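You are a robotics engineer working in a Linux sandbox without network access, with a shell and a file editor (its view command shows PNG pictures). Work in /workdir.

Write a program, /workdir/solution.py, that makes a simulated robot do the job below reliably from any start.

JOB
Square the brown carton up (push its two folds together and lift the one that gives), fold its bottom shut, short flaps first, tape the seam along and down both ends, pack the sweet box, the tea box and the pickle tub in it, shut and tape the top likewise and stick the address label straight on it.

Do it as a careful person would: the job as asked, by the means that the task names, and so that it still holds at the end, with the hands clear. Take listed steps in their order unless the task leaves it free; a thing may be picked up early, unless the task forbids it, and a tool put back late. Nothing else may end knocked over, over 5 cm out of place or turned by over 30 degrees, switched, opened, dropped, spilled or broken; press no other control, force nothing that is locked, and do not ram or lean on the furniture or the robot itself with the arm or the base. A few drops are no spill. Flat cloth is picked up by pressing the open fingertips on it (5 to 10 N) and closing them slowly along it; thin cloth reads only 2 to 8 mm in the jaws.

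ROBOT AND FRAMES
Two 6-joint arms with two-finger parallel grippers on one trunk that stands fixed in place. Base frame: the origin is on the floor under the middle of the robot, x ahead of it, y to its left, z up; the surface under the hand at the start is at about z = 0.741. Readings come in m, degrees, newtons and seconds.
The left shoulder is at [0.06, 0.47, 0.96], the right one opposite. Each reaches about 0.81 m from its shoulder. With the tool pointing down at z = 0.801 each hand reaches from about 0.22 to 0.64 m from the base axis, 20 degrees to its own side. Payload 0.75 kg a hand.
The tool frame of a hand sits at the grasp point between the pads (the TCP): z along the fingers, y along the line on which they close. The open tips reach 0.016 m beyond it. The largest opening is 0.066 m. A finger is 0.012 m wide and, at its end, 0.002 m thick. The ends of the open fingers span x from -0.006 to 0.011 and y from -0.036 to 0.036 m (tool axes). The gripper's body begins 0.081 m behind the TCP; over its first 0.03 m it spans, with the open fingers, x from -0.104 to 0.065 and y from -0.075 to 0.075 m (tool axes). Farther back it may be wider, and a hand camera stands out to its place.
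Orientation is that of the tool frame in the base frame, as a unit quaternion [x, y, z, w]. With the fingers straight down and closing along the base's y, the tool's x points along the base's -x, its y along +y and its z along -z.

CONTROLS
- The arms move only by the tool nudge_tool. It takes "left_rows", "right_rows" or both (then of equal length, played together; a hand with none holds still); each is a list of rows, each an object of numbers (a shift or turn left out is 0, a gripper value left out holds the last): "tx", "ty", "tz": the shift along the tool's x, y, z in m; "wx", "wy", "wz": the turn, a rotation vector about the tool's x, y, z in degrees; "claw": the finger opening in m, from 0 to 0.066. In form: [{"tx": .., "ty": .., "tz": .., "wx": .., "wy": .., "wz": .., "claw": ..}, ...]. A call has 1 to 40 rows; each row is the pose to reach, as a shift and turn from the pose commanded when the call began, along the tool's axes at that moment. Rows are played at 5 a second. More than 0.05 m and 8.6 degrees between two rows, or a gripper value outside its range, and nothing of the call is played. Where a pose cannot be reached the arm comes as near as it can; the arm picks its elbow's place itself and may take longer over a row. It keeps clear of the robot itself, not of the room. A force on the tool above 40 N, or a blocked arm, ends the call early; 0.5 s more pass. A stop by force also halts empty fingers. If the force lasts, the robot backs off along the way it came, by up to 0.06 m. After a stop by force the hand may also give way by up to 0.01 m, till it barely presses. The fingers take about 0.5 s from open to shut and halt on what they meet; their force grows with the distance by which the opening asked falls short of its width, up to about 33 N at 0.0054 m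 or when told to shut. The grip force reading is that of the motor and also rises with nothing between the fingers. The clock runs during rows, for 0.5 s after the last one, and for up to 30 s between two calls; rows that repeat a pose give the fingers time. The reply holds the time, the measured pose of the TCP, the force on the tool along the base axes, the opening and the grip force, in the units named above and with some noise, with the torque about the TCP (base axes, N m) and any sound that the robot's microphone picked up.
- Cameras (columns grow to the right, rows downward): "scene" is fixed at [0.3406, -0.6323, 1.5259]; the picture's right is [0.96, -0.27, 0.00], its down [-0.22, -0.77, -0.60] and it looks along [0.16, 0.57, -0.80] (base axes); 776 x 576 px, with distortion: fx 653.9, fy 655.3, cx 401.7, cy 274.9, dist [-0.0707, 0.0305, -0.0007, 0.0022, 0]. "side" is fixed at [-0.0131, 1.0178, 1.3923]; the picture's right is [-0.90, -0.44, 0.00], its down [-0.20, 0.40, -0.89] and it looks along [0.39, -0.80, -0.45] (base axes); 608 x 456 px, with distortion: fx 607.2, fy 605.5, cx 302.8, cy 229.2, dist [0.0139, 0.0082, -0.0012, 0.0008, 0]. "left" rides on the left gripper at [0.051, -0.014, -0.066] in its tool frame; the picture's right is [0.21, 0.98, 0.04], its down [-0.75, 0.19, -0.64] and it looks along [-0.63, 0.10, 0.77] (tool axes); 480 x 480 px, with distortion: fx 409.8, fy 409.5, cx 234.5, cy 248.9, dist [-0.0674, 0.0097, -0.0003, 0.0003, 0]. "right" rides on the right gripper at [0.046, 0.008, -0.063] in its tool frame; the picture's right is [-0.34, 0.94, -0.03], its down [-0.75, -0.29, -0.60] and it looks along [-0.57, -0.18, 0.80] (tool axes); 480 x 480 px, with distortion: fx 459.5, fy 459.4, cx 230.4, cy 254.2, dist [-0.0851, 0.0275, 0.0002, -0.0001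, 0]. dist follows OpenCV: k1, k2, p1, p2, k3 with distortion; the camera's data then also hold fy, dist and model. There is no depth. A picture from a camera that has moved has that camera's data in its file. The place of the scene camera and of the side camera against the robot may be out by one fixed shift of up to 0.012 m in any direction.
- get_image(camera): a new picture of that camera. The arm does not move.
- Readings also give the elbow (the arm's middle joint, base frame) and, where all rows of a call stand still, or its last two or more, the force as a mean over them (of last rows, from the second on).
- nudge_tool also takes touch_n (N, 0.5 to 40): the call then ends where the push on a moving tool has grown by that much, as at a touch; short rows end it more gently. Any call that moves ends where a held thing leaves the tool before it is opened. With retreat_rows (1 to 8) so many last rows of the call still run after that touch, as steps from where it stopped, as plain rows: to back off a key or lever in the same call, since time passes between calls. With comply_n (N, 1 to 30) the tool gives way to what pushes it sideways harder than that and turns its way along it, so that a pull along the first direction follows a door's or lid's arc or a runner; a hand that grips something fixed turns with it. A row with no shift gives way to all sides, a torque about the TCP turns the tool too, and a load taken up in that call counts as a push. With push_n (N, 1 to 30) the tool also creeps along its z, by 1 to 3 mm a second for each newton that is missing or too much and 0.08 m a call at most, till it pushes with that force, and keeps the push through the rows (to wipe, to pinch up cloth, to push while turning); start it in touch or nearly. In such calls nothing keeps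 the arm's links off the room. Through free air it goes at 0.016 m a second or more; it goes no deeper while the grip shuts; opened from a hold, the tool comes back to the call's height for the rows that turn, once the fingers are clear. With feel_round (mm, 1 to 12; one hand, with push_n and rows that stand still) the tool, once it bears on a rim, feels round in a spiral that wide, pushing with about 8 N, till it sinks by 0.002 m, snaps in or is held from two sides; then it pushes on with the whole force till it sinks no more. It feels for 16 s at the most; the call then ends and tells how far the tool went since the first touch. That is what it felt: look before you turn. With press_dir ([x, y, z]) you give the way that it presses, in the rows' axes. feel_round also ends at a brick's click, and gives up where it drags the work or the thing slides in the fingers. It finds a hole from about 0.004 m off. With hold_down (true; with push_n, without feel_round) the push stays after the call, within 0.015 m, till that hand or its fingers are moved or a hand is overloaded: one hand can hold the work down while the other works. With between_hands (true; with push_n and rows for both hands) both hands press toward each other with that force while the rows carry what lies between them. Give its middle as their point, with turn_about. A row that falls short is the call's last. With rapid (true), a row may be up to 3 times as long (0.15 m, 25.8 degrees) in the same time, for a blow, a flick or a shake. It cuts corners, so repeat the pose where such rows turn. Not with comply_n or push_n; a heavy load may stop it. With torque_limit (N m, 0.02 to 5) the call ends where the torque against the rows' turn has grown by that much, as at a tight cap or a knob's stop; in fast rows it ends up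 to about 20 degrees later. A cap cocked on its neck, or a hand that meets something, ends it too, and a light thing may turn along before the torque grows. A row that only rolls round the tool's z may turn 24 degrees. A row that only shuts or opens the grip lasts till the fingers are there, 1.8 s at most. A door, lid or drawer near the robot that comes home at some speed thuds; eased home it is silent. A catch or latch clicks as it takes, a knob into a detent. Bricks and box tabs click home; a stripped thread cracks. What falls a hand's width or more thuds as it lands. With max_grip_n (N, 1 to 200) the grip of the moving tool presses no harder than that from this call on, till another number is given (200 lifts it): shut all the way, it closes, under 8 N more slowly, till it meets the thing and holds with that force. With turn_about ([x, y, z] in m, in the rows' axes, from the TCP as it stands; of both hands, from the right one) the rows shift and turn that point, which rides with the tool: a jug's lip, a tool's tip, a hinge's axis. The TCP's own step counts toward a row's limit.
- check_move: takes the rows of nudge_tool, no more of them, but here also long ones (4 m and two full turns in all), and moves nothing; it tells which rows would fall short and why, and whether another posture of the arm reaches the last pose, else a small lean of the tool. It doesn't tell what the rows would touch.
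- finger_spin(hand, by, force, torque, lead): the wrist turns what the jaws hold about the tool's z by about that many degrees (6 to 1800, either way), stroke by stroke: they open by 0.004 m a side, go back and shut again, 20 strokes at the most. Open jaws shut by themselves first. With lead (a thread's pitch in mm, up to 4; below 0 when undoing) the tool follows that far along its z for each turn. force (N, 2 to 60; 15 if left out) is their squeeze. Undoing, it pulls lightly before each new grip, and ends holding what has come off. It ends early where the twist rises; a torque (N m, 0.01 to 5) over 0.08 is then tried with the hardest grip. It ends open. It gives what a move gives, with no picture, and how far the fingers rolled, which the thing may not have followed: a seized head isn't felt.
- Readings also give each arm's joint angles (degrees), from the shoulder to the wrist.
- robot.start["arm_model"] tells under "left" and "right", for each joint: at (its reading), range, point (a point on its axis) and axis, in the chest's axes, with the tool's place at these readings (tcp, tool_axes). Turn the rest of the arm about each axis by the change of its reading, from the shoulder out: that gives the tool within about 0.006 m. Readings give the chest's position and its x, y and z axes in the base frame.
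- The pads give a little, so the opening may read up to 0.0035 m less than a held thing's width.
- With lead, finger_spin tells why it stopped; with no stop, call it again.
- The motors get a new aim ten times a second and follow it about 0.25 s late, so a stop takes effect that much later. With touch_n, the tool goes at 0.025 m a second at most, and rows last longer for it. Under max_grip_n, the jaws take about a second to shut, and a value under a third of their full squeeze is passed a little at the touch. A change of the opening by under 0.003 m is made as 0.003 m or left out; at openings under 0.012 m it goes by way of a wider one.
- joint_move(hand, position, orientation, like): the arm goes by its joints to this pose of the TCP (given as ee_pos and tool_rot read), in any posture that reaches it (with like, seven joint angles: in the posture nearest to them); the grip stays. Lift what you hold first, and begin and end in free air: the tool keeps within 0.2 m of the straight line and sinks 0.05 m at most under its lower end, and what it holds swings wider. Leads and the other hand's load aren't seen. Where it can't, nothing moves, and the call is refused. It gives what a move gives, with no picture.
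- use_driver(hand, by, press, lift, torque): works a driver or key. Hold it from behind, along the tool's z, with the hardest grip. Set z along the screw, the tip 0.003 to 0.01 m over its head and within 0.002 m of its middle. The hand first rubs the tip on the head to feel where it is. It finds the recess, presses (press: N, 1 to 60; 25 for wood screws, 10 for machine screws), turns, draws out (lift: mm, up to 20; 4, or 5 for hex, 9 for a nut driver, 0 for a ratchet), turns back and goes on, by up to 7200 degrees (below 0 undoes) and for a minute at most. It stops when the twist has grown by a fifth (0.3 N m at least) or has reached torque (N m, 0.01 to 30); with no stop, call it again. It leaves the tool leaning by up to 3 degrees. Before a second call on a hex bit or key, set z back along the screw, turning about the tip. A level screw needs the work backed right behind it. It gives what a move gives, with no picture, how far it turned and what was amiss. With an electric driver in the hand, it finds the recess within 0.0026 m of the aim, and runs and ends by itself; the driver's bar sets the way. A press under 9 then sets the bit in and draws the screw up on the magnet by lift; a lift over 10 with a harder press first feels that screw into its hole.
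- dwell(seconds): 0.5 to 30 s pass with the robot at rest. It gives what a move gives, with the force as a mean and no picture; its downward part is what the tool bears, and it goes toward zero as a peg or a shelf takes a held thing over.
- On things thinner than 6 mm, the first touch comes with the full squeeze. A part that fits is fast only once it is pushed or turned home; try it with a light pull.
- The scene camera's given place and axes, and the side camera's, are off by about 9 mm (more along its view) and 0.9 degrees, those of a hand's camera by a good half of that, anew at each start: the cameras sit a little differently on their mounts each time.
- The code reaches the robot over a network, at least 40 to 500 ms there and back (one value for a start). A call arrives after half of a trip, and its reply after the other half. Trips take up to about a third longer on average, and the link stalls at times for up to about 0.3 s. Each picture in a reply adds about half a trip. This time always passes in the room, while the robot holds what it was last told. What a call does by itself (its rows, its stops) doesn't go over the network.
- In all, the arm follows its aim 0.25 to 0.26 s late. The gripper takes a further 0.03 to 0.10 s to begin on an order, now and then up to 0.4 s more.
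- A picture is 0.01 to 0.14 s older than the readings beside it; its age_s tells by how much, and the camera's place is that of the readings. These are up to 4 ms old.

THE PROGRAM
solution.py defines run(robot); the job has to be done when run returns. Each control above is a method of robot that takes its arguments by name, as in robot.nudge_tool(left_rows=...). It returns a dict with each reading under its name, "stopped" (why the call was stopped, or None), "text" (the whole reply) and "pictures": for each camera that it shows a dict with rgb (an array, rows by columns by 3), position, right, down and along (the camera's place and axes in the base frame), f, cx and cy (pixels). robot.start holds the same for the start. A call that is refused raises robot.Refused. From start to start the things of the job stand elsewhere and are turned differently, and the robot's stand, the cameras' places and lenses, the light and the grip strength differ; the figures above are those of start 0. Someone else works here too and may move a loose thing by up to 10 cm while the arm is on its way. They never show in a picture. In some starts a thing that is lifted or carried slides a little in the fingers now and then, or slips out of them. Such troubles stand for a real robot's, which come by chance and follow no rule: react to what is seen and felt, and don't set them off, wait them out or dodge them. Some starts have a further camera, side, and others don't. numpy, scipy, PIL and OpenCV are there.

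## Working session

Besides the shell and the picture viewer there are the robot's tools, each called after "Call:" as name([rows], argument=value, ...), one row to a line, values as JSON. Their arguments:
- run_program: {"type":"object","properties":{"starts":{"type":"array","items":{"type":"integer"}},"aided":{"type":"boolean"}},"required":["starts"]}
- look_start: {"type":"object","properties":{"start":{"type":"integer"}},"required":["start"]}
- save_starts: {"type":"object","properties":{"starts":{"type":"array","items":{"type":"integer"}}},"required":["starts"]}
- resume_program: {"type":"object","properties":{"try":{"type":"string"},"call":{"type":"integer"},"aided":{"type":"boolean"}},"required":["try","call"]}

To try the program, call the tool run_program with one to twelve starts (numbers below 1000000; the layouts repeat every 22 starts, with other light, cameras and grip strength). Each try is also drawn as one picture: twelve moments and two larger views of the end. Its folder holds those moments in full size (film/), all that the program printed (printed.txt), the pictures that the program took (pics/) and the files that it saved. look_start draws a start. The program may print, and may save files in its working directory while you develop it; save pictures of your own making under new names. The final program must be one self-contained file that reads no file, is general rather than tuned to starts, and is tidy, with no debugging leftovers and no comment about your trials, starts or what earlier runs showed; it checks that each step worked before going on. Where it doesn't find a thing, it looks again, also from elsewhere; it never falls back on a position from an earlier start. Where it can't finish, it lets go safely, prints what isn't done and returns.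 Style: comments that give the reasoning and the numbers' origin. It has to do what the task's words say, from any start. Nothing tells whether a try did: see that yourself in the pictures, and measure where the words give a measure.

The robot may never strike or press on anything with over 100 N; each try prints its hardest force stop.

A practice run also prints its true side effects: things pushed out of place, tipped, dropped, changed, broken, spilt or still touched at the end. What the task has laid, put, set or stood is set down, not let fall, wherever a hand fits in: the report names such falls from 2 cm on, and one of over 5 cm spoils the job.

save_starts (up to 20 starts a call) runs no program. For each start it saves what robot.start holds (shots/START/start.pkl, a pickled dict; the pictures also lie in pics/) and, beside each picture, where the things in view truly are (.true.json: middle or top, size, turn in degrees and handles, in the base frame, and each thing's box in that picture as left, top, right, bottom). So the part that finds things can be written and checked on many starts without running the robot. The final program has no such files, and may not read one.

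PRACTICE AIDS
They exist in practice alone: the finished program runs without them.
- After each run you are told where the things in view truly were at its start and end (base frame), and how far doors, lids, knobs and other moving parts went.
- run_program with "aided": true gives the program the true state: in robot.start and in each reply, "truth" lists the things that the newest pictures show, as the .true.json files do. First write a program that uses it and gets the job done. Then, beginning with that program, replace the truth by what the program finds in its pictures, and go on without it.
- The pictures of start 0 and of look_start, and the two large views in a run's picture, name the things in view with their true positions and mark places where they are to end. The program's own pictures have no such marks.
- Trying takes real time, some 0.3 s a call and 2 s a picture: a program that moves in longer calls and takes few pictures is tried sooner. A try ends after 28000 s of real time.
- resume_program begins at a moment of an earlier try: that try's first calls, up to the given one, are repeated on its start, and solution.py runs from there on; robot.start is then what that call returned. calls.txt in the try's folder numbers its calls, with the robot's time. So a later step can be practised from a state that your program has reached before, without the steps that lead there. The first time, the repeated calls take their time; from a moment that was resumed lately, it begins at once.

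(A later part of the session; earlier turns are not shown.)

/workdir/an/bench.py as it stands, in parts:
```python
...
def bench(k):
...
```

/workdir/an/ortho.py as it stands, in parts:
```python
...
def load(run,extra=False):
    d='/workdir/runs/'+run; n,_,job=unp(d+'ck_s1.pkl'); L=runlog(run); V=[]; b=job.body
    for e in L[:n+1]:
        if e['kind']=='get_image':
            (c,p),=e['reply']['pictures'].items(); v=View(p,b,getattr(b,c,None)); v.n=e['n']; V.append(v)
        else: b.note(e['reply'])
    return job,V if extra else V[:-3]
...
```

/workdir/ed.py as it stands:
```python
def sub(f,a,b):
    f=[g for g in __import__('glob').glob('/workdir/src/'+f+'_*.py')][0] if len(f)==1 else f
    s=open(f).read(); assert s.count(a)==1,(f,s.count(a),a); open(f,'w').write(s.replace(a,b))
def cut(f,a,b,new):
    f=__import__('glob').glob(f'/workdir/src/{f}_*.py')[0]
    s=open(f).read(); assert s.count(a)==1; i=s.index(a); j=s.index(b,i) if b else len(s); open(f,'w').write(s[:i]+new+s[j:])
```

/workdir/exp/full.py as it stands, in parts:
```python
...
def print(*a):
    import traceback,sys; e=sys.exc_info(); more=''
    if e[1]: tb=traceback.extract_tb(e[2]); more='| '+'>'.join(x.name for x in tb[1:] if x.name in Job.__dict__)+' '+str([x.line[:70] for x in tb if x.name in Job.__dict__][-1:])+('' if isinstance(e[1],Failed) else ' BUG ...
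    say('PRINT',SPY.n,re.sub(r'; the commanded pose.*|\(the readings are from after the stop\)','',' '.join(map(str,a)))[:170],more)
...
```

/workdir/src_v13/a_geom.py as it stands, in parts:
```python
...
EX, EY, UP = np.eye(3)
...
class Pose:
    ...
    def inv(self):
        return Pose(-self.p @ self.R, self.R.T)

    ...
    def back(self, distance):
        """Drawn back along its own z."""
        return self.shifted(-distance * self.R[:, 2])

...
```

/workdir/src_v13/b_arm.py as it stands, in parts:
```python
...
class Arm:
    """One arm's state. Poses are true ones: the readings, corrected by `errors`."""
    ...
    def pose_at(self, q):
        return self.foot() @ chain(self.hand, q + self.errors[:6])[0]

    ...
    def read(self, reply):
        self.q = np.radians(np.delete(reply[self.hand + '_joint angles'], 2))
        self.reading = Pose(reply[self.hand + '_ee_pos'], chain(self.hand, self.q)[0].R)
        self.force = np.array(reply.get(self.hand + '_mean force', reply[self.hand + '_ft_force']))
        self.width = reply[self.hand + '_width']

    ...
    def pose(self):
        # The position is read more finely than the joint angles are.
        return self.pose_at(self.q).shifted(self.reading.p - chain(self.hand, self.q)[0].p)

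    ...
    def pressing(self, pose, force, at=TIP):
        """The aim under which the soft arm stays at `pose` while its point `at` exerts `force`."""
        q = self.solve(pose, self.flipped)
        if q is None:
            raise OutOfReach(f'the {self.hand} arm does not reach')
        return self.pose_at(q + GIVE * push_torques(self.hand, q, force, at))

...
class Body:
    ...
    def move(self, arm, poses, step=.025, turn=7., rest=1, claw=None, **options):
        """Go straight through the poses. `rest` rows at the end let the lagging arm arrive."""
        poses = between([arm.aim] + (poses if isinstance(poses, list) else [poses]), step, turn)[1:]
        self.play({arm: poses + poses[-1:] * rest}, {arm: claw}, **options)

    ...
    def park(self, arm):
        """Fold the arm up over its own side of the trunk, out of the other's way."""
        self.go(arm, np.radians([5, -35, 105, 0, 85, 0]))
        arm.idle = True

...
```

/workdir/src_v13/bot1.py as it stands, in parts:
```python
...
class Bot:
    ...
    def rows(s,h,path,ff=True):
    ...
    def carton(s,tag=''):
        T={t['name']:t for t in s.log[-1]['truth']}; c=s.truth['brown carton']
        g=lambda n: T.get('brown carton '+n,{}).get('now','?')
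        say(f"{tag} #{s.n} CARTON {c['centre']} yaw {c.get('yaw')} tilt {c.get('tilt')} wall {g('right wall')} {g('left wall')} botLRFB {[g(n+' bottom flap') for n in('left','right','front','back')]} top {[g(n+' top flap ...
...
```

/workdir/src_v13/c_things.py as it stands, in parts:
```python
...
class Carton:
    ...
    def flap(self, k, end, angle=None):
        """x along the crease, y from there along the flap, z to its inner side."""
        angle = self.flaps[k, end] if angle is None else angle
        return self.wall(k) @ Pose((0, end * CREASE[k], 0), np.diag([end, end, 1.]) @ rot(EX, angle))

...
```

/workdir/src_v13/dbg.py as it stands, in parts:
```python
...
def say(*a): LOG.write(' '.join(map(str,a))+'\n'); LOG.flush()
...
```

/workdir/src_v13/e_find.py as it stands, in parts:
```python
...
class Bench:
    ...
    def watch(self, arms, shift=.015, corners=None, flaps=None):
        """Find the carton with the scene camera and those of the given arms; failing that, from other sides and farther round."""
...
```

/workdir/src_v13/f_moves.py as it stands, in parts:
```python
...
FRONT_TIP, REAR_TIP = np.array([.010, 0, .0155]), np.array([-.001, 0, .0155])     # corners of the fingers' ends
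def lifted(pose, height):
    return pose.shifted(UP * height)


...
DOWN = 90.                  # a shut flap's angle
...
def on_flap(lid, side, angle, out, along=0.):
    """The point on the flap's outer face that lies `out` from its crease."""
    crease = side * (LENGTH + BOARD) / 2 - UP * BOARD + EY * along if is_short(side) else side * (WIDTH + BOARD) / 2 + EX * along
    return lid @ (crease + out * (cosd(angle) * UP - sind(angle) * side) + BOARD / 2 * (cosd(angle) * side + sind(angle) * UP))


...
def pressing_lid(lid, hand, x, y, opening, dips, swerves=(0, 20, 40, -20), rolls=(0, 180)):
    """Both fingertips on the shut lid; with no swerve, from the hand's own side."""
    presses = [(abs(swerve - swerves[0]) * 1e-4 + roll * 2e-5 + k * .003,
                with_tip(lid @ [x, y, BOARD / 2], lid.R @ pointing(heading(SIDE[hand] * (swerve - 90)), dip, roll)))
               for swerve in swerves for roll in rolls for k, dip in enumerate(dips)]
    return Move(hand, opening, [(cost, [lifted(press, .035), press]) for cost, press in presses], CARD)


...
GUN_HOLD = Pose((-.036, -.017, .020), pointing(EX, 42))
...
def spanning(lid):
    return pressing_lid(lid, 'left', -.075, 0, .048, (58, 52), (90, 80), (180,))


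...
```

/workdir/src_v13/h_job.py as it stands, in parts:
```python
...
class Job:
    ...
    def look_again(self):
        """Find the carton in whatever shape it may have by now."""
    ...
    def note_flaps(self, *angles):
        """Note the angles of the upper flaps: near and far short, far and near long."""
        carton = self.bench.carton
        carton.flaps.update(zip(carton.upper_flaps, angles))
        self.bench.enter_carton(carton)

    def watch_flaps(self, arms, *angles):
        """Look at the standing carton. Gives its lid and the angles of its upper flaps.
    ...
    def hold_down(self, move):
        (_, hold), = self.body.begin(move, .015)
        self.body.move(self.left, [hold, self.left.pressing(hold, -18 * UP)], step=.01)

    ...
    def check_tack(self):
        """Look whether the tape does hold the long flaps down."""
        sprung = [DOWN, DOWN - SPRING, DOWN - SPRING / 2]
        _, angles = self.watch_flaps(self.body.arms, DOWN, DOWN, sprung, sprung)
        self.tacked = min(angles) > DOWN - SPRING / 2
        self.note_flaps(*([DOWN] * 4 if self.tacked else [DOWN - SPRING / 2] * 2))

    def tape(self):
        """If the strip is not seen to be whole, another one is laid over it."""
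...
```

```bash
cd /workdir; ./py an/calls.py 077_start75/ 72 73 sweet | cut -c1-200;  ./py an/calls.py 072_start15/ 477 478 tea | cut -c1-200; ./py an/calls.py 073_start33/ 500 501 gun | cut -c1-200; ./py an/calls.py 076_start33/ 471 474 gun | cut -c1-200; ./py an/calls.py 077_start86/ 555 562 gun | cut -c1-200; grep -n "def taking_gun" -A8 src/f_moves.py; grep -n "    def begin" -A32 src/b_arm.py;  grep -n "    def choose" -A26 src/b_arm.py
```

```text
72 n l4 [396,142,750] F[-1,0,2] w52 C[508,-109,735] y-87 t0 w2 [0,0,0,0] sweet[395,140,751] y94 t0  
73 n l6 [392,193,818] F[-1,0,1] w29 C[508,-109,735] y-87 t0 w2 [0,0,0,0] sweet[391,146,751] y94 t0  stopped in row 6 (left hand): the held thing left the tool; the comman
477 n l4 [639,271,752] F[-1,0,2] w52 C[369,-115,785] y-175 t90 w88 [90,?,?,90] tea[634,273,754] y161 t0  
478 n l6 [598,285,819] F[2,0,-1] w17 C[369,-115,785] y-175 t90 w88 [90,?,?,90] tea[630,273,754] y161 t0  stopped in row 5 (left hand): the held thing left the tool; the comman
500 n r4 [335,-659,757] F[-2,2,5] w22 C[334,-139,869] y-22 t90 w90 [87,87,46,52] gun[356,-638,772] y2 t0  
501 n r6 [313,-660,818] F[1,2,2] w0 C[334,-139,869] y-22 t90 w90 [87,87,46,52] gun[343,-639,772] y3 t0  stopped in row 6 (right hand): the held thing left the tool; the comma
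471 j l0 [304,443,1146] F[2,-1,3] w50 C[321,-134,869] y-26 t90 w88 [90,90,90,90] gun[162,37,1026] y-24 t90  
472 j r0 [110,-10,1157] F[0,1,-7] w22 C[321,-134,869] y-26 t90 w88 [90,90,90,90] gun[128,-32,1144] y-24 t90  
473 j r0 [400,-316,1183] F[4,4,0] w22 C[321,-134,869] y-26 t90 w? [90,90,90,90] gun[385,-331,1157] y-130 t87  
474 j r0 [386,-546,973] F[2,4,-2] w0 C[321,-134,869] y-26 t90 w? [?,?,?,?] gun[309,-674,771] y119 t175  stopped (right hand): the held thing left the tool; the commanded pose
555 j r0 [148,-39,1145] F[0,-1,-7] w23 C[339,-194,857] y-34 t90 w89 [90,?,90,90] gun[163,-68,1135] y-34 t90  
556 j r0 [189,-192,1119] F[1,3,-2] w23 C[339,-194,857] y-34 t90 w89 [90,?,90,90] gun[176,-220,1109] y-166 t49  
557 j r0 [312,-674,878] F[1,-2,-2] w23 C[339,-194,857] y-34 t90 w? [?,?,?,?] gun[331,-657,894] y9 t2  
558 j r0 [340,-636,803] F[1,-1,-1] w22 C[339,-194,857] y-34 t90 w? [?,?,?,?] gun[357,-618,818] y13 t3  
559 n r5 [359,-630,753] F[-2,2,1] w22 C[339,-194,857] y-34 t90 w? [?,?,?,?] gun[375,-612,767] y13 t3  
560 n r2 [362,-629,753] F[-3,2,-3] w22 C[339,-194,857] y-34 t90 w? [?,?,?,?] gun[378,-611,768] y14 t3  
561 n r4 [364,-631,744] F[-4,2,7] w22 C[339,-194,857] y-34 t90 w? [?,?,?,?] gun[380,-613,760] y14 t0  
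562 n r4 [364,-629,742] F[-2,3,3] w42 C[339,-194,857] y-34 t90 w? [?,?,?,?] gun[380,-613,760] y14 t0  
286:def taking_gun(pose):
287-    hold = pose @ GUN_HOLD
288-    return Move('right', .04, [(0, [lifted(hold.back(.07), .05), hold.back(.04), hold, lifted(hold.back(.03), .04)])], ['tape gun'], ['table'], least=.002)
289-
290-
291-def shifting_gun(pose, goal):
292-    """The hand takes the handle from above and slides the gun over the table."""
293-    options = []
294-    for dip, roll, x, askew in itertools.product((80, 70, 95, 110, 50), (180, 0), (-.085, -.06), (0, 20, -20)):
307:    def begin(self, move, margin=.025, alone=False):
308-        """Bring the hand, opened as the move needs it, to where the move begins. Gives (poses, ...)."""
309-        arm = getattr(self, move.hand)
310-        other = self.other(arm)
311-        path, *chosen = self.choose(move, alone=alone or other.idle)
312-        if other.idle:
313-            passing = [*np.linspace(arm.q, path[0], 12), *path]
314-            if min(arm.clearance(q, OPEN, Solids(other.boxes()), load=skin_of(arm.load)) for q in passing) < .05:
315-                self.park(other)
316-        if not arm.holding and abs(arm.width - move.opening) > .003:
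317-            self.grip(arm, move.opening)
318-        self.go(arm, path[0], margin)
319-        arm.idle = False
320-        return chosen
321-
322-
323-class Move:
324-    """The ways in which a hand can do something, as options of (cost, poses, ...).
325-
326-    The whole arm may come near the things that it `ignores`; the fingers and their load may
327-    also come near those that it `touches`. To all else the gap is to be `least` or more.
328-    """
329-
330-    def __init__(self, hand, opening, options, ignores=(), touches=(), load=(), least=.003):
331-        self.hand, self.opening, self.options = hand, opening, options
332-        self.ignores, self.touches, self.load, self.least = ignores, touches, load, least
275:    def choose(self, move, ignored=(), alone=False, enough=.02):
276-        """The best option of a move that the arm can follow, as (joint angles, poses, ...).
277-
278-        Costs count in metres of clearance, and more clearance than `enough` earns nothing.
279-        """
280-        arm, best, best_score = getattr(self, move.hand), None, -np.inf
281-        solids = [self.solids(None if alone else arm, (*ignored, *move.ignores, *more)) for more in ((), move.touches)]
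282-        load = skin_of(move.load)
283-        for option in sorted(move.options, key=lambda o: o[0]):
284-            if enough - option[0] <= best_score:
285-                break
286-            poses = between(option[1], .04, 12.)
287-            for flip in (False, True):
288-                path = arm.follow(poses, flip)
289-                if path is None:
290-                    continue
291-                cost = option[0] + .0005 * np.abs(path[0] - arm.q).max() + .02 * max(0., .45 - np.abs(path[:, 4]).min())
292-                gap = enough
293-                for q in path[::-1]:
294-                    gap = min(gap, arm.clearance(q, move.opening, *solids, load))
295-                    if gap < move.least or gap - cost <= best_score:
296-                        break
297-                else:
298-                    best, best_score = (path, *option[1:]), gap - cost
299-        if best is None:
300-            raise NoRoom(f'the {arm.hand} arm finds no room for its move')
301-        return best
```

```bash
cd /workdir; grep -n "    def go" -B42 -A40 src/b_arm.py | cut -d- -f2- | cut -c1-190; sed -n 275,284p src/f_moves.py; cat > an/swing.py <<'E'
from dev import *
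for d in sorted(glob.glob('runs/'+sys.argv[1])):
    try: L=[e for e in pickle.load(open(d+'/log.pkl','rb')) if e['kind']in('nudge_tool','joint_move')]
    except Exception: continue
    out=[]
    for a,b in zip(L,L[1:]):
        if b['kind']=='joint_move' and b['kw']['hand']=='right' and .019<a['reply']['right_width']<.0245 and a['reply']['right_grip_force']>10:
            A=Arm('right'); A.read(a['reply']); q0=A.q.copy(); A.read(b['reply']); q1=A.q.copy()
            t=[np.degrees(np.arccos((A.pose_at(q)@GUN_HOLD.inv()).R[2,2])) for q in np.linspace(q0,q1,20)]
            if max(t)>100 or b['reply'].get('stopped'): out.append(f"{b['n']}:{max(t):.0f}"+('!' if b['reply'].get('stopped') else ''))
    print(d[5:],*out)
E
./py an/swing.py '07[3-7]*'
```

```text
        self.note(self.robot.dwell(seconds=seconds))

    def route(self, arm, goal, margin):
        """Joint angles to pass on the way to `goal`: none, or the shortest free one of many random detours."""
        solids, load, start = self.solids(arm), skin_of(arm.load), arm.q
        lever = np.array([.6, .6, .45, .2, .25, .14]) + (.1 if arm.load else 0)    # metres swept per radian

        def gap(q):
            return arm.clearance(q, arm.width, solids, load=load)

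        ends = [(q, gap(q) - .002) for q in (start, goal)]

        def free(a, b):
            n = int(norm((b - a) * lever) / .02) + 2
            for k in sorted(range(1, n + 1), key=lambda k: -(k & -k)):      # coarse steps first
                q = a + (b - a) * k / n
                # The ends may lie nearer to things than the margin; it grows with the way from them.
                if gap(q) < min(margin, *(g + .12 * norm((q - end) * lever) for end, g in ends)):
                    return False
            return True

        def detour(q):
            return np.clip(q + self.chance.normal([0, -.3, -.1, 0, 0, 0], [.3, .25, .3, .4, .4, .4]) * self.chance.uniform(.2, 1.5),
                           JOINT_LOW + .1, JOINT_HIGH - .1)

        def way_out(q):
            """The roomiest of some places to which the hand can go straight from q."""
            paths = [arm.follow([arm.pose_at(q).back(.03).shifted(shift)], q[4] + arm.errors[4] < 0) for shift in self.chance.normal(.04 * UP, .04, (60, 3))]
            return max([q] + [path[0] for path in paths if path is not None and free(q, path[0])], key=gap)

        if free(start, goal):
            return []
        for count in (40, 100, 300, 600):
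            first, last = ([way_out(start)], [way_out(goal)]) if count > 40 else ([], [])
            ways = [[]] + [[detour(start + (goal - start) * self.chance.random())] for _ in range(count)]
            ways += [[detour(start), detour(goal)] for _ in range(count)]
            ways = [first + w + last for w in ways if all(q[2] > .5 and abs(q[4]) > .1 and chain(arm.hand, q)[1][3, 0] > .1 for q in w)]
            for way in sorted(ways, key=lambda w: np.linalg.norm(np.diff([start, *w, goal], axis=0) * lever, axis=1).sum()):
                if all(free(a, b) for a, b in zip([start, *way], [*way, goal])):
                    return way
        raise NoRoom(f'no free way for the {arm.hand} arm')

247:    def go(self, arm, goal, margin=.03):
        """Move by the joints, through free air, to the joint angles `goal`."""
        arm.trim = np.zeros(3)
        for q in self.route(arm, goal, margin) + [goal]:
            self.swing(arm, q)

    def swing(self, arm, q, depth=0):
        start = arm.aim_q = arm.q
        order = arm.order_for(q)
        try:
            reply = self.robot.joint_move(hand=arm.hand, position=order.p.tolist(), like=np.insert(np.degrees(q), 2, 0).tolist(),
                                          orientation=Rotation.from_matrix(order.R).as_quat().tolist())
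        except self.robot.Refused as refusal:
            # joint_move refuses ways that bulge or sink much; their halves do so less.
            if depth == 3:
                raise Failed(f'the {arm.hand} arm cannot go on: {refusal}')
            self.swing(arm, (start + q) / 2, depth + 1)
            self.swing(arm, q, depth + 1)
            return
        arm.aim, arm.order = arm.pose_at(q), order
        if self.note(reply):
            raise Stopped(f'the {arm.hand} arm was stopped on its way')

    def park(self, arm):
        """Fold the arm up over its own side of the trunk, out of the other's way."""
        self.go(arm, np.radians([5, -35, 105, 0, 85, 0]))
        arm.idle = True

    def choose(self, move, ignored=(), alone=False, enough=.02):
        """The best option of a move that the arm can follow, as (joint angles, poses, ...).

        Costs count in metres of clearance, and more clearance than `enough` earns nothing.
        """
        arm, best, best_score = getattr(self, move.hand), None, -np.inf
        solids = [self.solids(None if alone else arm, (*ignored, *move.ignores, *more)) for more in ((), move.touches)]
        load = skin_of(move.load)
        for option in sorted(move.options, key=lambda o: o[0]):
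            if enough - option[0] <= best_score:
                break
            poses = between(option[1], .04, 12.)
            for flip in (False, True):
# In the gun's axes: the middle of its roller, and the hand's hold. The hand slants so far along the
# handle that this rests against it before the gun's half kilogram has turned it by 2 degrees between the pads.
ROLLER, ROLLER_RADIUS = np.array([.140, -.049, .029]), .012
GUN_HOLD = Pose((-.036, -.017, .020), pointing(EX, 42))
HANDLE = .022                       # its width in the jaws
WALL, ROOF = END + ROLLER_RADIUS, BOARD / 2 + ROLLER_RADIUS     # the roller's middle when it runs on an end wall, and on the lid
HOVER = .075, ROOF + .026           # where it is held over the seam for the left hand's camera
HANG = np.array([0, .0095, -.0035])     # by so much it hangs beside its reading there, as a rule
TAIL = .048                         # the leaflet shows the tape about 5 cm down the ends

073_start25 294:158 295:158 512:109 513:109 535:158 536:158 537:116
073_start26 299:128 300:128 533:115 534:115
073_start27 237:108 238:108
073_start33 312:131 313:131 550:134 551:134 629:123 630:123
073_start35 278:153 279:153 503:112 504:112 529:149 530:150 531:109
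073_start37 541:138 542:138
073_start42 517:129 518:130
073_start46
074_start33
075_start17
075_start27 89:101 90:101
075_start33
075_start35
075_start6
076_start30
076_start33 331:122 332:122 402:151 403:151 474:83!
076_start38
076_start46
076_start51
076_start56 341:114 342:114
077_start38 330:130 331:130 414:136 415:136 708:104 709:104
077_start56 337:120 338:120 416:129 417:129 500:143 501:143 722:121 723:121 802:110 882:162 883:162 1122:122 1123:122 1204:111 1205:111
077_start68 282:106 362:129 363:129 364:108
077_start73 334:148 335:149 336:138 337:141 338:141 339:132 340:111
077_start74
077_start75 355:103 631:109 632:109
077_start76 355:117 356:117
077_start77 333:151 334:151
077_start86 389:137 390:135 640:83!
077_start87 306:109 307:109 388:134 389:134
```

```bash
cd /workdir; cat an/gs.py | head -14; ./py an/gs.py 077_start86/ 628 640 | cut -c1-170; ./py an/gs.py 077_start86/ 553 558 | cut -c1-170; ./py an/gs.py 076_start33/ 466 474 | cut -c1-170
```

```text
"""./py an/gs.py RUN/ a b ... : true gun over the lid and in the hand"""
from an.truegun import *
run=sys.argv[1]; L={e['n']:e for e in runlog(run)}
for a,b in zip(map(int,sys.argv[2::2]),map(int,sys.argv[3::2])):
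  for n in range(a,b+1):
    e=L[n]; r=e['reply']
    if 'right_rows' not in e['kw'] and e['kw'].get('hand')!='right': continue
    job=ck(run,n)[2]; T={t['name']:t for t in r.get('truth') or []}; s=''
    if 'red tape gun' in T:
        hand=job.G@job.right.pose; g=true_gun(T['red tape gun'],hand@GUN_HOLD.inv()); h=g.inv()@hand; s=f"hold {I((h.p-GUN_HOLD.p)*1e3)} {I(np.degrees(to_vec(h.R@GUN_HOLD.R.T)))}"
    print(n,e['kind'][0],state(run,n,L),s,f"w{r['right_width']*1e3:.1f} g{r['right_grip_force']:.0f}",r.get('heard') or '',(r.get('stopped') or '')[:40])
629 n [-87,2,16] s38 t2 y-0 hold [2,4,-2] [1,1,-6] w22.8 g25 rip, rip, rip, rip, rip 
630 n [-104,0,15] s33 t2 y-0 hold [3,3,-2] [0,1,-6] w22.8 g26 rip 
631 n [-137,8,-7] s18 t0 y1 hold [2,2,-3] [0,0,3] w22.3 g25  
632 n [-120,9,-39] s21 t0 y-1 hold [-1,2,-3] [0,0,6] w23.3 g24 rip, rip 
633 n [-118,10,-66] s26 t0 y-1 hold [-2,1,-3] [0,-1,7] w23.5 g25  
634 n [-119,10,-59] s52 t0 y-3 hold [-4,2,-3] [0,0,7] w23.5 g25 snap 
635 n [-174,12,-33] s53 t-1 y-0 hold [-4,2,-3] [-1,-1,3] w22.8 g25  
638 j [-138,-32,97] s53 t-1 y-1 hold [-4,2,-2] [-1,-1,4] w22.8 g25  
639 j [139,-185,17] s95 t10 y-72 hold [-4,2,-2] [1,-1,4] w22.8 g25  
640 j [110,-424,-139] s-171 t-86 y-4 hold [425,99,-320] [66,-91,84] w0.0 g20 thud stopped (right hand): the held thing lef
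555 j [-180,-71,84] s57 t-0 y0 hold [-1,1,0] [0,0,7] w23.0 g25  
556 j [-232,-248,123] s126 t41 y-4 hold [-2,0,1] [0,-2,6] w22.8 g25  
557 j [388,-405,-19] s3 t88 y1 hold [-3,-2,0] [0,-2,6] w22.8 g25  
558 j [383,-349,-93] s3 t87 y-0 hold [-2,0,0] [2,-2,2] w22.1 g25  
466 n [-119,6,-36] s20 t-1 y-2 hold [-4,-1,1] [-2,0,5] w23.0 g22 rip, rip 
467 n [-120,9,-66] s25 t-1 y-1 hold [-3,0,1] [-1,0,6] w23.1 g22  
468 n [-120,11,-59] s51 t-1 y-3 hold [-5,0,1] [-2,0,7] w23.5 g22 snap 
469 n [-176,8,-36] s54 t-0 y1 hold [-5,1,0] [1,-1,4] w22.5 g22  
472 j [-175,-68,83] s54 t-0 y2 hold [-5,1,1] [2,-2,4] w22.5 g22  
473 j [113,-196,96] s91 t3 y-54 hold [-5,0,-2] [3,-3,4] w22.5 g22  
474 j [84,-527,-135] s-174 t-85 y-5 hold [347,248,-405] [84,-67,91] w0.0 g17  stopped (right hand): the held thing lef
```

```bash
cd /workdir; for p in 073_start33:501 076_start33:474 076_start33:445 077_start86:640 060_start13:62 069_start13:79 072_start15:478 077_start75:73; do r=${p%:*}; n=${p#*:}; echo $r $(grep "^ *$n[ :.]" runs/$r/calls.txt | cut -c1-60); done; for r in runs/*_start33 runs/*_start13 runs/*_start15; do echo $r $(tail -1 $r/calls.txt | cut -c1-40); done
```

```text
073_start33 501 815.6 s nudge_tool
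076_start33 474 783.8 s joint_move
076_start33 445 715.1 s nudge_tool
077_start86 640 1071.2 s joint_move
060_start13 62 118.6 s nudge_tool
069_start13 79 140.1 s nudge_tool
072_start15 478 844.8 s nudge_tool
077_start75 73 151.5 s nudge_tool
runs/059_start33 75 86.9 s get_image
runs/073_start33 1295 1860.4 s joint_move
runs/074_start33 293 471.6 s get_image
runs/075_start33 183 256.6 s joint_move
runs/076_start33 941 1254.6 s joint_move
runs/050_start13 34 46.3 s get_image
runs/060_start13 67 125.2 s nudge_tool
runs/067_start13 270 446.2 s get_image
runs/069_start13 216 357.5 s get_image
runs/072_start15 786 1356.7 s joint_move
```

```bash
cd /workdir; cat mk.sh; cat exp/full.py; ls exp; cat ed.py
```

```text
if [ $1 = full ]; then X=; else X=exp/$1.py; fi
cat src/[a-z]_*.py src/dbg.py exp/full.py $X > solution.py
[ -n "$4" ] && echo "PRE='''$4'''" >> solution.py
if [ -n "$2" ]; then D=$(ls -d runs/$2 2>/dev/null || ls -d runs/$2*); if [ -f $D/ck/$3.pkl ]; then cp $D/ck/$3.pkl resume.pkl; else cp $D/ck_$3.pkl resume.pkl && grep "CK $3 " $D/log.txt; fi; fi
python3 -m py_compile solution.py

MAKE=Job
STOP=None; PRE=''
def truth_carton(T):
    T={n[13:]:t for n,t in T.items() if n.startswith('brown carton')}; N=('front','right','back','left')
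    w=next((90+f*(T[f'{n} wall']['now']-90) for n,f in(('left',1),('right',1),('back',-1)) if f'{n} wall' in T),None)
    if w is None: return None
    c=Carton(Pose(),w); A=[];B=[]
    for k,n in enumerate(N):
        t=T.get(n+' wall' if k else '')
        if t: A.append(c.wall(k).p); B.append(t['centre'])
        for e,en in((-1,'bottom'),(1,'top')):
            t=T.get(f'{n} {en} flap'); c.flaps[k,e]=t['now'] if t else np.nan
            if t: A.append(c.flap_box(k,e).pose.p); B.append(t['centre'])
    A,B=np.array(A),np.array(B); R=Rotation.align_vectors(B-B.mean(0),A-A.mean(0))[0].as_matrix()
    c.pose=Pose(B.mean(0)-R@A.mean(0),R); return c
def merged(views):
    T={}
    for v in views: T.update(v.truth)
    return T
_picture=Sight.picture
def picture(self,arm=None):
    v=_picture(self,arm); v.n=SPY.n; v.truth=dict(SPY.now); return v
Sight.picture=picture
def gauge(): return getattr(JOB,'G',Pose())
_track=Bench.track
def track(self,views,shift=.015,corners=None,flaps=None):
    last=self.carton; t0=time.time(); c=_track(self,views,shift,corners,flaps); t=truth_carton(merged(views))
    os.makedirs('tr',exist_ok=True); pickle.dump(([v.n for v in views],[(v.rgb,v.told,v.q,v.arm and v.arm.hand,v.focal,v.centre,v.dist,v.pose,v.robot) for v in views],last,(shift,corners,flaps),t,gauge(),c),open(f'tr/{SPY.n}.pkl','wb'))
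    s=f'track #{SPY.n} v{len(views)} {time.time()-t0:.0f}s share {self.share:.2f}'
    if c: s+=f' moved {I((c.middle-last.middle)*1e3)} {wrap(azimuth(c.pose.R[:,0])-azimuth(last.pose.R[:,0]),180):.0f} corner {c.corner:.0f} flaps {I([c.flaps[k] for k in flaps or {}])}'
    if t:
        e=c or last; e=e.at(gauge()@e.pose); up=abs(e.pose.R[2,1])>.5
        s+=f' | ERR {I((e.middle-t.middle)*1e3)} {wrap(azimuth(e.pose.R[:,0])-azimuth(t.pose.R[:,0]),180):.1f} true corner {t.corner:.0f} tilt {np.degrees(np.arccos(min(1,abs(t.pose.R[2,1 if up else 2])))):.0f} flaps '+str([round(t.flaps[t.facing(-e.wall(k[0]).R[:,2])],0) for k in flaps or {}]).replace('.0','').replace(' ','')
    say(s); return c
Bench.track=track
def report(tag,thing,views,ok):
    t=merged(views).get({'tape gun':'red tape gun'}.get(thing.name,thing.name)); s=f'{tag} #{SPY.n} {thing.name} {ok}'
    if t and ok and hasattr(JOB,'G'):
        p=gauge()@thing.pose; s+=f' ERR {I((p.p-t["centre"])[:2]*1e3)} {wrap(azimuth(p.R[:,0])-t["yaw"]-90*(thing.name=="address label"),thing.period):.0f}'
        if norm((p.p-t["centre"])[:2])<.004 and (thing.period<90 or abs(wrap(azimuth(p.R[:,0])-t["yaw"]-90*(thing.name=="address label"),thing.period))<3): return ok
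    if hasattr(JOB,'G') or not ok: say(s)
    return ok
_spot=Bench.spot; Bench.spot=lambda s,thing,views,bar=0:_spot(s,thing,views,1) if bar else report('spot',thing,views,_spot(s,thing,views))
_confirm=Bench.confirm; Bench.confirm=lambda s,thing,view:report('confirm',thing,[view],_confirm(s,thing,view))
def main(job):
    steps=job.steps()+[('tidying up',job.tidy_up)]; exec(PRE,globals(),dict(job=job,body=job.body,bench=job.bench,left=job.left,right=job.right))
    for k in range(getattr(job,'k',0),STOP or len(steps)):
        job.k=k; checkpoint(job,f's{k}'); say('--',steps[k][0])
        if not job.accomplish(*steps[k]): say('EXC gave up'); break
        if k==0:
            t=truth_carton(SPY.T)
            if t: job.G=t.pose@job.bench.carton.pose.inv(); say('gauge',I((job.G@job.bench.carton.middle-job.bench.carton.middle)*1e3),round(azimuth(job.G.R[:,0]),1))
            class V: truth=SPY.T
            for g in(*job.bench.goods,job.bench.gun,job.bench.label): report('survey',g,[V],True)
        if k==1: job.plan.swept=[]; say(' '.join(f'{n} {I([*s.p[:2]*1e3,azimuth(s.R[:,0])])}' for n,s in vars(job.plan).items() if isinstance(s,Pose)))
_bare=Bench.shows_bare
def shows_bare(s,views,normal,spots):
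    v=_bare(s,views,normal,spots)
    if v: say('bare',SPY.n,len(views),I(normal),'False')
    return v
Bench.shows_bare=shows_bare
_roller=Bench.find_roller
def find_roller(s,view,guess):
    v=_roller(s,view,guess); say('roller',SPY.n,I(guess*1e3),'False' if v is None else I((v-guess)*1e3)); return v
Bench.find_roller=find_roller
def print(*a):
    import traceback,sys; e=sys.exc_info(); more=''
    if e[1]: tb=traceback.extract_tb(e[2]); more='| '+'>'.join(x.name for x in tb[1:] if x.name in Job.__dict__)+' '+str([x.line[:70] for x in tb if x.name in Job.__dict__][-1:])+('' if isinstance(e[1],Failed) else ' BUG '+repr(e[1])+tb[-1].line)
    say('PRINT',SPY.n,re.sub(r'; the commanded pose.*|\(the readings are from after the stop\)','',' '.join(map(str,a)))[:170],more)
Carton.facing=lambda s,d:(min(range(4),key=lambda k:s.wall(k).R[:,2]@d),s.upper)
Job.label_manner=None; Job.slip=np.zeros(3)
_share=Sight.share
def share(s,view,colour,points):
    v=_share(s,view,colour,points); say('share',SPY.n,colour,round(v,2),view.sees(points).sum(),len(points),'False' if v<.6 else ''); return v
Sight.share=share
_packed=Bench.packed
def packed(s,good):
    v=_packed(s,good); say('packed',SPY.n,good.name,v); return v
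Bench.packed=packed
base.py
e1.py
e10.py
e11.py
e12.py
e13.py
e14.py
e15.py
e16.py
e17.py
e18.py
e19.py
e2.py
e20.py
e21.py
e22.py
e23.py
e24.py
e25.py
e26.py
e27.py
e28.py
e29.py
e3.py
e30.py
e31.py
e32.py
e33.py
e4.py
e40.py
e5.py
e6.py
e7.py
e8.py
e9.py
full.py
g1.py
g2.py
g3.py
gunhold.py
pics.py
t.py
def sub(f,a,b):
    f=[g for g in __import__('glob').glob('/workdir/src/'+f+'_*.py')][0] if len(f)==1 else f
    s=open(f).read(); assert s.count(a)==1,(f,s.count(a),a); open(f,'w').write(s.replace(a,b))
def cut(f,a,b,new):
    f=__import__('glob').glob(f'/workdir/src/{f}_*.py')[0]
    s=open(f).read(); assert s.count(a)==1; i=s.index(a); j=s.index(b,i) if b else len(s); open(f,'w').write(s[:i]+new+s[j:])
```

```bash
cd /workdir; cat > /tmp/e.py <<'E'
from ed import sub, cut
cut('h','    def check_tack(self):','    def tape(self):','')
sub('h','''            self.check_tack()
        else:
            short =''','''            bench.watch(arms, .03)
        else:
            short =''')
sub('h','''            if self.tacked:
                self.check_tack()
            else:
                bench.watch([self.right])
''','''            bench.watch([self.right])
''')
sub('h','''            self.hold_down(spanning(lid))
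''','''            self.hold_down(spanning(lid))
            self.check_hold(lid)
''')
sub('h','''        except Stopped:
            body.move(left, rows[-1], claw=.048, rest=3)
        body.move(right, [right.pose, right.pose.back(.08)])
        lid, _ = self.watch_flaps([right], DOWN, DOWN, DOWN, DOWN)
        tips = np.array([lid.inv() @ left.pose @ (FRONT_TIP + EY * side * left.width / 2) for side in (-1, 1)])
''','''        except Stopped:
            if left.width < .044:
                raise
            body.move(left, left.pressing(left.pose, -22 * UP, FRONT_TIP), rest=3)
        body.move(right, [right.pose, right.pose.back(.08)])
        self.check_hold(self.watch_flaps([right], DOWN, DOWN, DOWN, DOWN)[0])

    def check_hold(self, lid):
        tips = np.array([lid.inv() @ self.left.pose @ (FRONT_TIP + EY * side * self.left.width / 2) for side in (-1, 1)])
''')
sub('f','on_flap(lid, -EY, f, max(out, .06), along)','on_flap(lid, -EY, f, out, along)')
sub('f','swerves=(0, 20, 40, -20), rolls=(0, 180)):','swerves=(0, 20, 40, -20), rolls=(0, 180), above=.035):')
sub('f','[lifted(press, .035), press]) for cost, press in presses]','[lifted(press, above), press]) for cost, press in presses]')
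sub('f','''def spanning(lid):
    return pressing_lid(lid, 'left', -.075, 0, .048, (58, 52), (90, 80), (180,))''','''def spanning(lid):
    """A finger on each long flap. They come down from above the flaps' edges, in case these have sprung up."""
    return pressing_lid(lid, 'left', -.075, 0, .048, (58, 52), (90, 80), (180,), .07)''')
E
./py /tmp/e.py; cat > exp/span.py <<'E'
def main(job):
    job.look_again(); job.note_flaps(DOWN,DOWN,DOWN,DOWN); job.tacked=True; job.bench.watch([job.right]); job.body.park(job.left); job.body.park(job.right)
    lid=job.bench.carton.lid
    job.hold_down(spanning(lid)); job.check_hold(lid); job.bench.watch([job.right]); say('held')
E
sh mk.sh span 077_start87 598; sed -n 596,600p runs/077_start87/calls.txt; grep -n "def packing" -B3 -A22 src/f_moves.py
```

```text
596 990.7 s joint_move
597 991.8 s dwell
598 991.9 s get_image
599 993.6 s nudge_tool
600 995.2 s joint_move
386-    return Move(hand, OPEN, options, [good.name], ['table'], least=0.)
387-
388-
389:def packing(lid, good, place, dips=(78, 72, 66)):
390-    """Place -1 and 1 are the carton's ends, 0 its middle. The goods go along the right wall, which leaves room for the camera.
391-
392-    The gripper is nearly as wide as the carton is long, so it leans to set a packet down at an end, on its inner edge first.
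393-    """
394-    options = []
395-    for dip, play, lean in itertools.product(dips, (.007, .016, .028), (20, 24) if place else (0,)):
396-        floor = lid @ [place * (.038 + good.size[1] / 2), (good.size[0] - WIDTH) / 2 + play, BOARD * (.5 + abs(place)) - 2 * CREASE[FRONT]]
397-        low = (placed(floor, azimuth(-lid.R[:, 1])) @ good_hold(good, dip)).turned(lid.R[:, 1], -place * lean, floor - lid.R[:, 0] * place * good.size[1] / 2)
398-        over = low.shifted(lid.R @ [-place * .012, .006, .06])
399-        options.append((lean * 2e-4 - dip * 2e-4, [over.shifted(lid.R @ [-place * .02, .02, .13]), over, low], dip))
400-    return Move('left', good.size[1], options, [good.name], ['table'], least=0.)
401-
402-
403-PINCH = .016            # how far the fingers reach over the label's free end
404-LABEL_SIDE = .03        # the leaflet shows it beside the seam, lengthwise
405-
406-
407-def label_axes(pitch, swerve, roll):
408-    """Tool axes, in the label's, with the jaws' faces parallel to its width."""
409-    return rot(EY, pitch) @ pointing(heading(swerve), 0, roll)
410-
411-cp: cannot stat 'runs/077_start87/ck_598.pkl': No such file or directory
```

Call:
resume_program(try="077_start87", call=598, aided=true)

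```text
start 87: the program crashed; ended at 991 s after 0 calls; force stops 1, the hardest at 47 N; side effects: none; picture: runs/078_start87/film.png
truly, at the start (base frame, m): brown carton middle [0.412, -0.101, 0.74], turned -104.0 degrees; sweet box middle [0.361, 0.136, 0.755], turned 71.0 degrees; brown carton inside top [0.368, -0.09, 0.817], turned -104.0 degrees; tea box middle [0.436, 0.068, 0.757], turned -66.0 degrees; pickle tub middle [0.507, 0.195, 0.759], turned 113.0 degrees; address label middle [0.586, 0.118, 0.813], turned -104.0 degrees; brown carton left bottom flap middle [0.337, -0.05, 0.747], turned to 0.0 degrees (shut 90.0, open 0.0); brown carton front bottom flap middle [0.326, -0.079, 0.74], turned to 0.0 degrees (shut 90.0, open 0.0); brown carton left wall middle [0.419, -0.071, 0.747], turned to 2.0 degrees (shut 90.0, open 0.0); brown carton back bottom flap middle [0.288, -0.224, 0.749], turned to 0.0 degrees (shut 90.0, open 0.0); label feeder middle [0.612, 0.111, 0.776], turned -104.0 degrees; brown carton right bottom flap middle [0.284, -0.254, 0.743], turned to -0.0 degrees (shut 90.0, open 0.0); brown carton back wall middle [0.374, -0.246, 0.749], turned to 178.0 degrees (shut 90.0, open 0.0); brown carton left top flap middle [0.501, -0.093, 0.747], turned to 0.0 degrees (shut 90.0, open 0.0); brown carton right wall middle [0.367, -0.275, 0.743], turned to 2.0 degrees (shut 90.0, open 0.0); brown carton front top flap middle [0.498, -0.123, 0.74], turned to 0.0 degrees (shut 90.0, open 0.0)
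truly, at the end (base frame, m): brown carton middle [0.366, -0.104, 0.791], turned 156.0 degrees; sweet box middle [0.459, -0.074, 0.762], turned 69.0 degrees; brown carton inside top [0.398, -0.034, 0.746], turned 156.0 degrees; tea box middle [0.326, -0.04, 0.764], turned -111.0 degrees; pickle tub middle [0.386, -0.072, 0.762], turned 49.0 degrees; address label middle [0.586, 0.118, 0.813], turned -104.0 degrees; brown carton back top flap middle [0.414, 0.01, 0.865], turned to 52.5 degrees (shut 90.0, open 0.0); brown carton right top flap middle [0.334, -0.005, 0.839], turned to 88.0 degrees (shut 90.0, open 0.0); brown carton front top flap middle [0.378, -0.077, 0.865], turned to 51.7 degrees (shut 90.0, open 0.0); brown carton right wall middle [0.299, 0.01, 0.791], turned to 88.8 degrees (shut 90.0, open 0.0); brown carton back wall middle [0.426, 0.037, 0.791], turned to 91.2 degrees (shut 90.0, open 0.0); brown carton left top flap middle [0.459, -0.062, 0.839], turned to 87.9 degrees (shut 90.0, open 0.0); brown carton back bottom flap middle [0.411, 0.002, 0.74], turned to 90.0 degrees (shut 90.0, open 0.0); brown carton front bottom flap middle [0.382, -0.069, 0.74], turned to 90.0 degrees (shut 90.0, open 0.0); brown carton left wall middle [0.494, -0.077, 0.791], turned to 88.8 degrees (shut 90.0, open 0.0); brown carton left bottom flap middle [0.459, -0.062, 0.744], turned to 89.7 degrees (shut 90.0, open 0.0)
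truly, parts that move: brown carton left bottom flap turns from 90 (shut) to 0 (open) degrees: 0 at the start, -1.2 to 116.2 on the way, 89.7 at the end; brown carton front bottom flap turns from 90 (shut) to 0 (open) degrees: 0 at the start, -0.5 to 90.4 on the way, 90 at the end; brown carton left wall turns from 90 (shut) to 0 (open) degrees: 2 at the start, 2 to 135 on the way, 88.8 at the end; brown carton back bottom flap turns from 90 (shut) to 0 (open) degrees: 0 at the start, -22.7 to 91 on the way, 90 at the end; brown carton right bottom flap turns from 90 (shut) to 0 (open) degrees: -0 at the start, -0 to 102.5 on the way, 89.7 at the end; brown carton back wall turns from 90 (shut) to 0 (open) degrees: 178 at the start, 45 to 178 on the way, 91.2 at the end; brown carton left top flap turns from 90 (shut) to 0 (open) degrees: 0 at the start, -1.4 to 105.5 on the way, 87.9 at the end; brown carton right wall turns from 90 (shut) to 0 (open) degrees: 2 at the start, 2 to 135 on the way, 88.8 at the end
Traceback (most recent call last):
  File "solution.py", line 2843, in run
    t0=time.time(); JOB=job=begin(robot,MAKE)
                            ~~~~~^^^^^^^^^^^^
  File "solution.py", line 2828, in begin
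    n,T,job=unp('/workdir/resume.pkl'); SPY=Spy(robot,n,T); getattr(job,'body',job).robot=SPY
            ~~~^^^^^^^^^^^^^^^^^^^^^^^
  File "solution.py", line 2867, in unp
    def unp(f): return Unp(open(f,'rb')).load()
                           ~~~~^^^^^^^^
FileNotFoundError: [Errno 2] No such file or directory: '/workdir/resume.pkl'
```

```bash
cd /workdir; wc -l src/*.py | tail -12; ls runs/077_start87/ck | sort -n | awk -F. '$1>592 && $1<602' | tr '\n' ' '; sh mk.sh span 077_start87 596
```

```text
   332 src/b_arm.py
   122 src/bot1.py
   177 src/c_things.py
    16 src/cal0.py
   304 src/d_sight.py
   129 src/dbg.py
   354 src/e_find.py
   431 src/f_moves.py
   127 src/g_plan.py
   746 src/h_job.py
    43 src/kin.py
  3085 total
593.pkl 594.pkl 595.pkl 596.pkl 597.pkl 599.pkl 600.pkl 601.pkl 
```

Call:
resume_program(try="077_start87", call=596, aided=true)

```text
start 87: the program ran to its end; ended at 1015 s after 21 calls; force stops 1, the hardest at 47 N; side effects: parcel back top is still touched; parcel front top is still touched; picture: runs/079_start87/film.png
truly, at the start (base frame, m): brown carton middle [0.412, -0.101, 0.74], turned -104.0 degrees; sweet box middle [0.361, 0.136, 0.755], turned 71.0 degrees; brown carton inside top [0.368, -0.09, 0.817], turned -104.0 degrees; tea box middle [0.436, 0.068, 0.757], turned -66.0 degrees; pickle tub middle [0.507, 0.195, 0.759], turned 113.0 degrees; address label middle [0.586, 0.118, 0.813], turned -104.0 degrees; brown carton left bottom flap middle [0.337, -0.05, 0.747], turned to 0.0 degrees (shut 90.0, open 0.0); brown carton front bottom flap middle [0.326, -0.079, 0.74], turned to 0.0 degrees (shut 90.0, open 0.0); brown carton left wall middle [0.419, -0.071, 0.747],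 turned to 2.0 degrees (shut 90.0, open 0.0); brown carton back bottom flap middle [0.288, -0.224, 0.749], turned to 0.0 degrees (shut 90.0, open 0.0); label feeder middle [0.612, 0.111, 0.776], turned -104.0 degrees; brown carton right bottom flap middle [0.284, -0.254, 0.743], turned to -0.0 degrees (shut 90.0, open 0.0); brown carton back wall middle [0.374, -0.246, 0.749], turned to 178.0 degrees (shut 90.0, open 0.0); brown carton left top flap middle [0.501, -0.093, 0.747], turned to 0.0 degrees (shut 90.0, open 0.0); brown carton right wall middle [0.367, -0.275, 0.743], turned to 2.0 degrees (shut 90.0, open 0.0); brown carton front top flap middle [0.498, -0.123, 0.74], turned to 0.0 degrees (shut 90.0, open 0.0)
truly, at the end (base frame, m): brown carton middle [0.366, -0.104, 0.791], turned 156.0 degrees; sweet box middle [0.459, -0.074, 0.762], turned 69.0 degrees; brown carton inside top [0.398, -0.034, 0.746], turned 156.0 degrees; tea box middle [0.326, -0.04, 0.764], turned -111.0 degrees; pickle tub middle [0.386, -0.072, 0.762], turned 49.0 degrees; address label middle [0.586, 0.118, 0.813], turned -104.0 degrees; brown carton right top flap middle [0.334, -0.005, 0.837], turned to 90.0 degrees (shut 90.0, open 0.0); brown carton right wall middle [0.299, 0.01, 0.791], turned to 88.8 degrees (shut 90.0, open 0.0); brown carton back top flap middle [0.411, 0.002, 0.841], turned to 90.3 degrees (shut 90.0, open 0.0); brown carton front top flap middle [0.382, -0.069, 0.841], turned to 90.3 degrees (shut 90.0, open 0.0); brown carton back wall middle [0.426, 0.037, 0.791], turned to 91.2 degrees (shut 90.0, open 0.0); brown carton left top flap middle [0.459, -0.062, 0.837], turned to 90.0 degrees (shut 90.0, open 0.0); brown carton back bottom flap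 middle [0.411, 0.002, 0.74], turned to 90.0 degrees (shut 90.0, open 0.0); brown carton front bottom flap middle [0.382, -0.069, 0.74], turned to 90.0 degrees (shut 90.0, open 0.0); brown carton left bottom flap middle [0.459, -0.062, 0.744], turned to 89.7 degrees (shut 90.0, open 0.0); brown carton left wall middle [0.494, -0.077, 0.791], turned to 88.8 degrees (shut 90.0, open 0.0)
truly, parts that move: brown carton left bottom flap turns from 90 (shut) to 0 (open) degrees: 0 at the start, -1.2 to 116.2 on the way, 89.7 at the end; brown carton front bottom flap turns from 90 (shut) to 0 (open) degrees: 0 at the start, -0.5 to 90.4 on the way, 90 at the end; brown carton left wall turns from 90 (shut) to 0 (open) degrees: 2 at the start, 2 to 135 on the way, 88.8 at the end; brown carton back bottom flap turns from 90 (shut) to 0 (open) degrees: 0 at the start, -22.7 to 91 on the way, 90 at the end; brown carton right bottom flap turns from 90 (shut) to 0 (open) degrees: -0 at the start, -0 to 102.5 on the way, 89.7 at the end; brown carton back wall turns from 90 (shut) to 0 (open) degrees: 178 at the start, 45 to 178 on the way, 91.2 at the end; brown carton left top flap turns from 90 (shut) to 0 (open) degrees: 0 at the start, -1.4 to 105.5 on the way, 90 at the end; brown carton right wall turns from 90 (shut) to 0 (open) degrees: 2 at the start, 2 to 135 on the way, 88.8 at the end
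```

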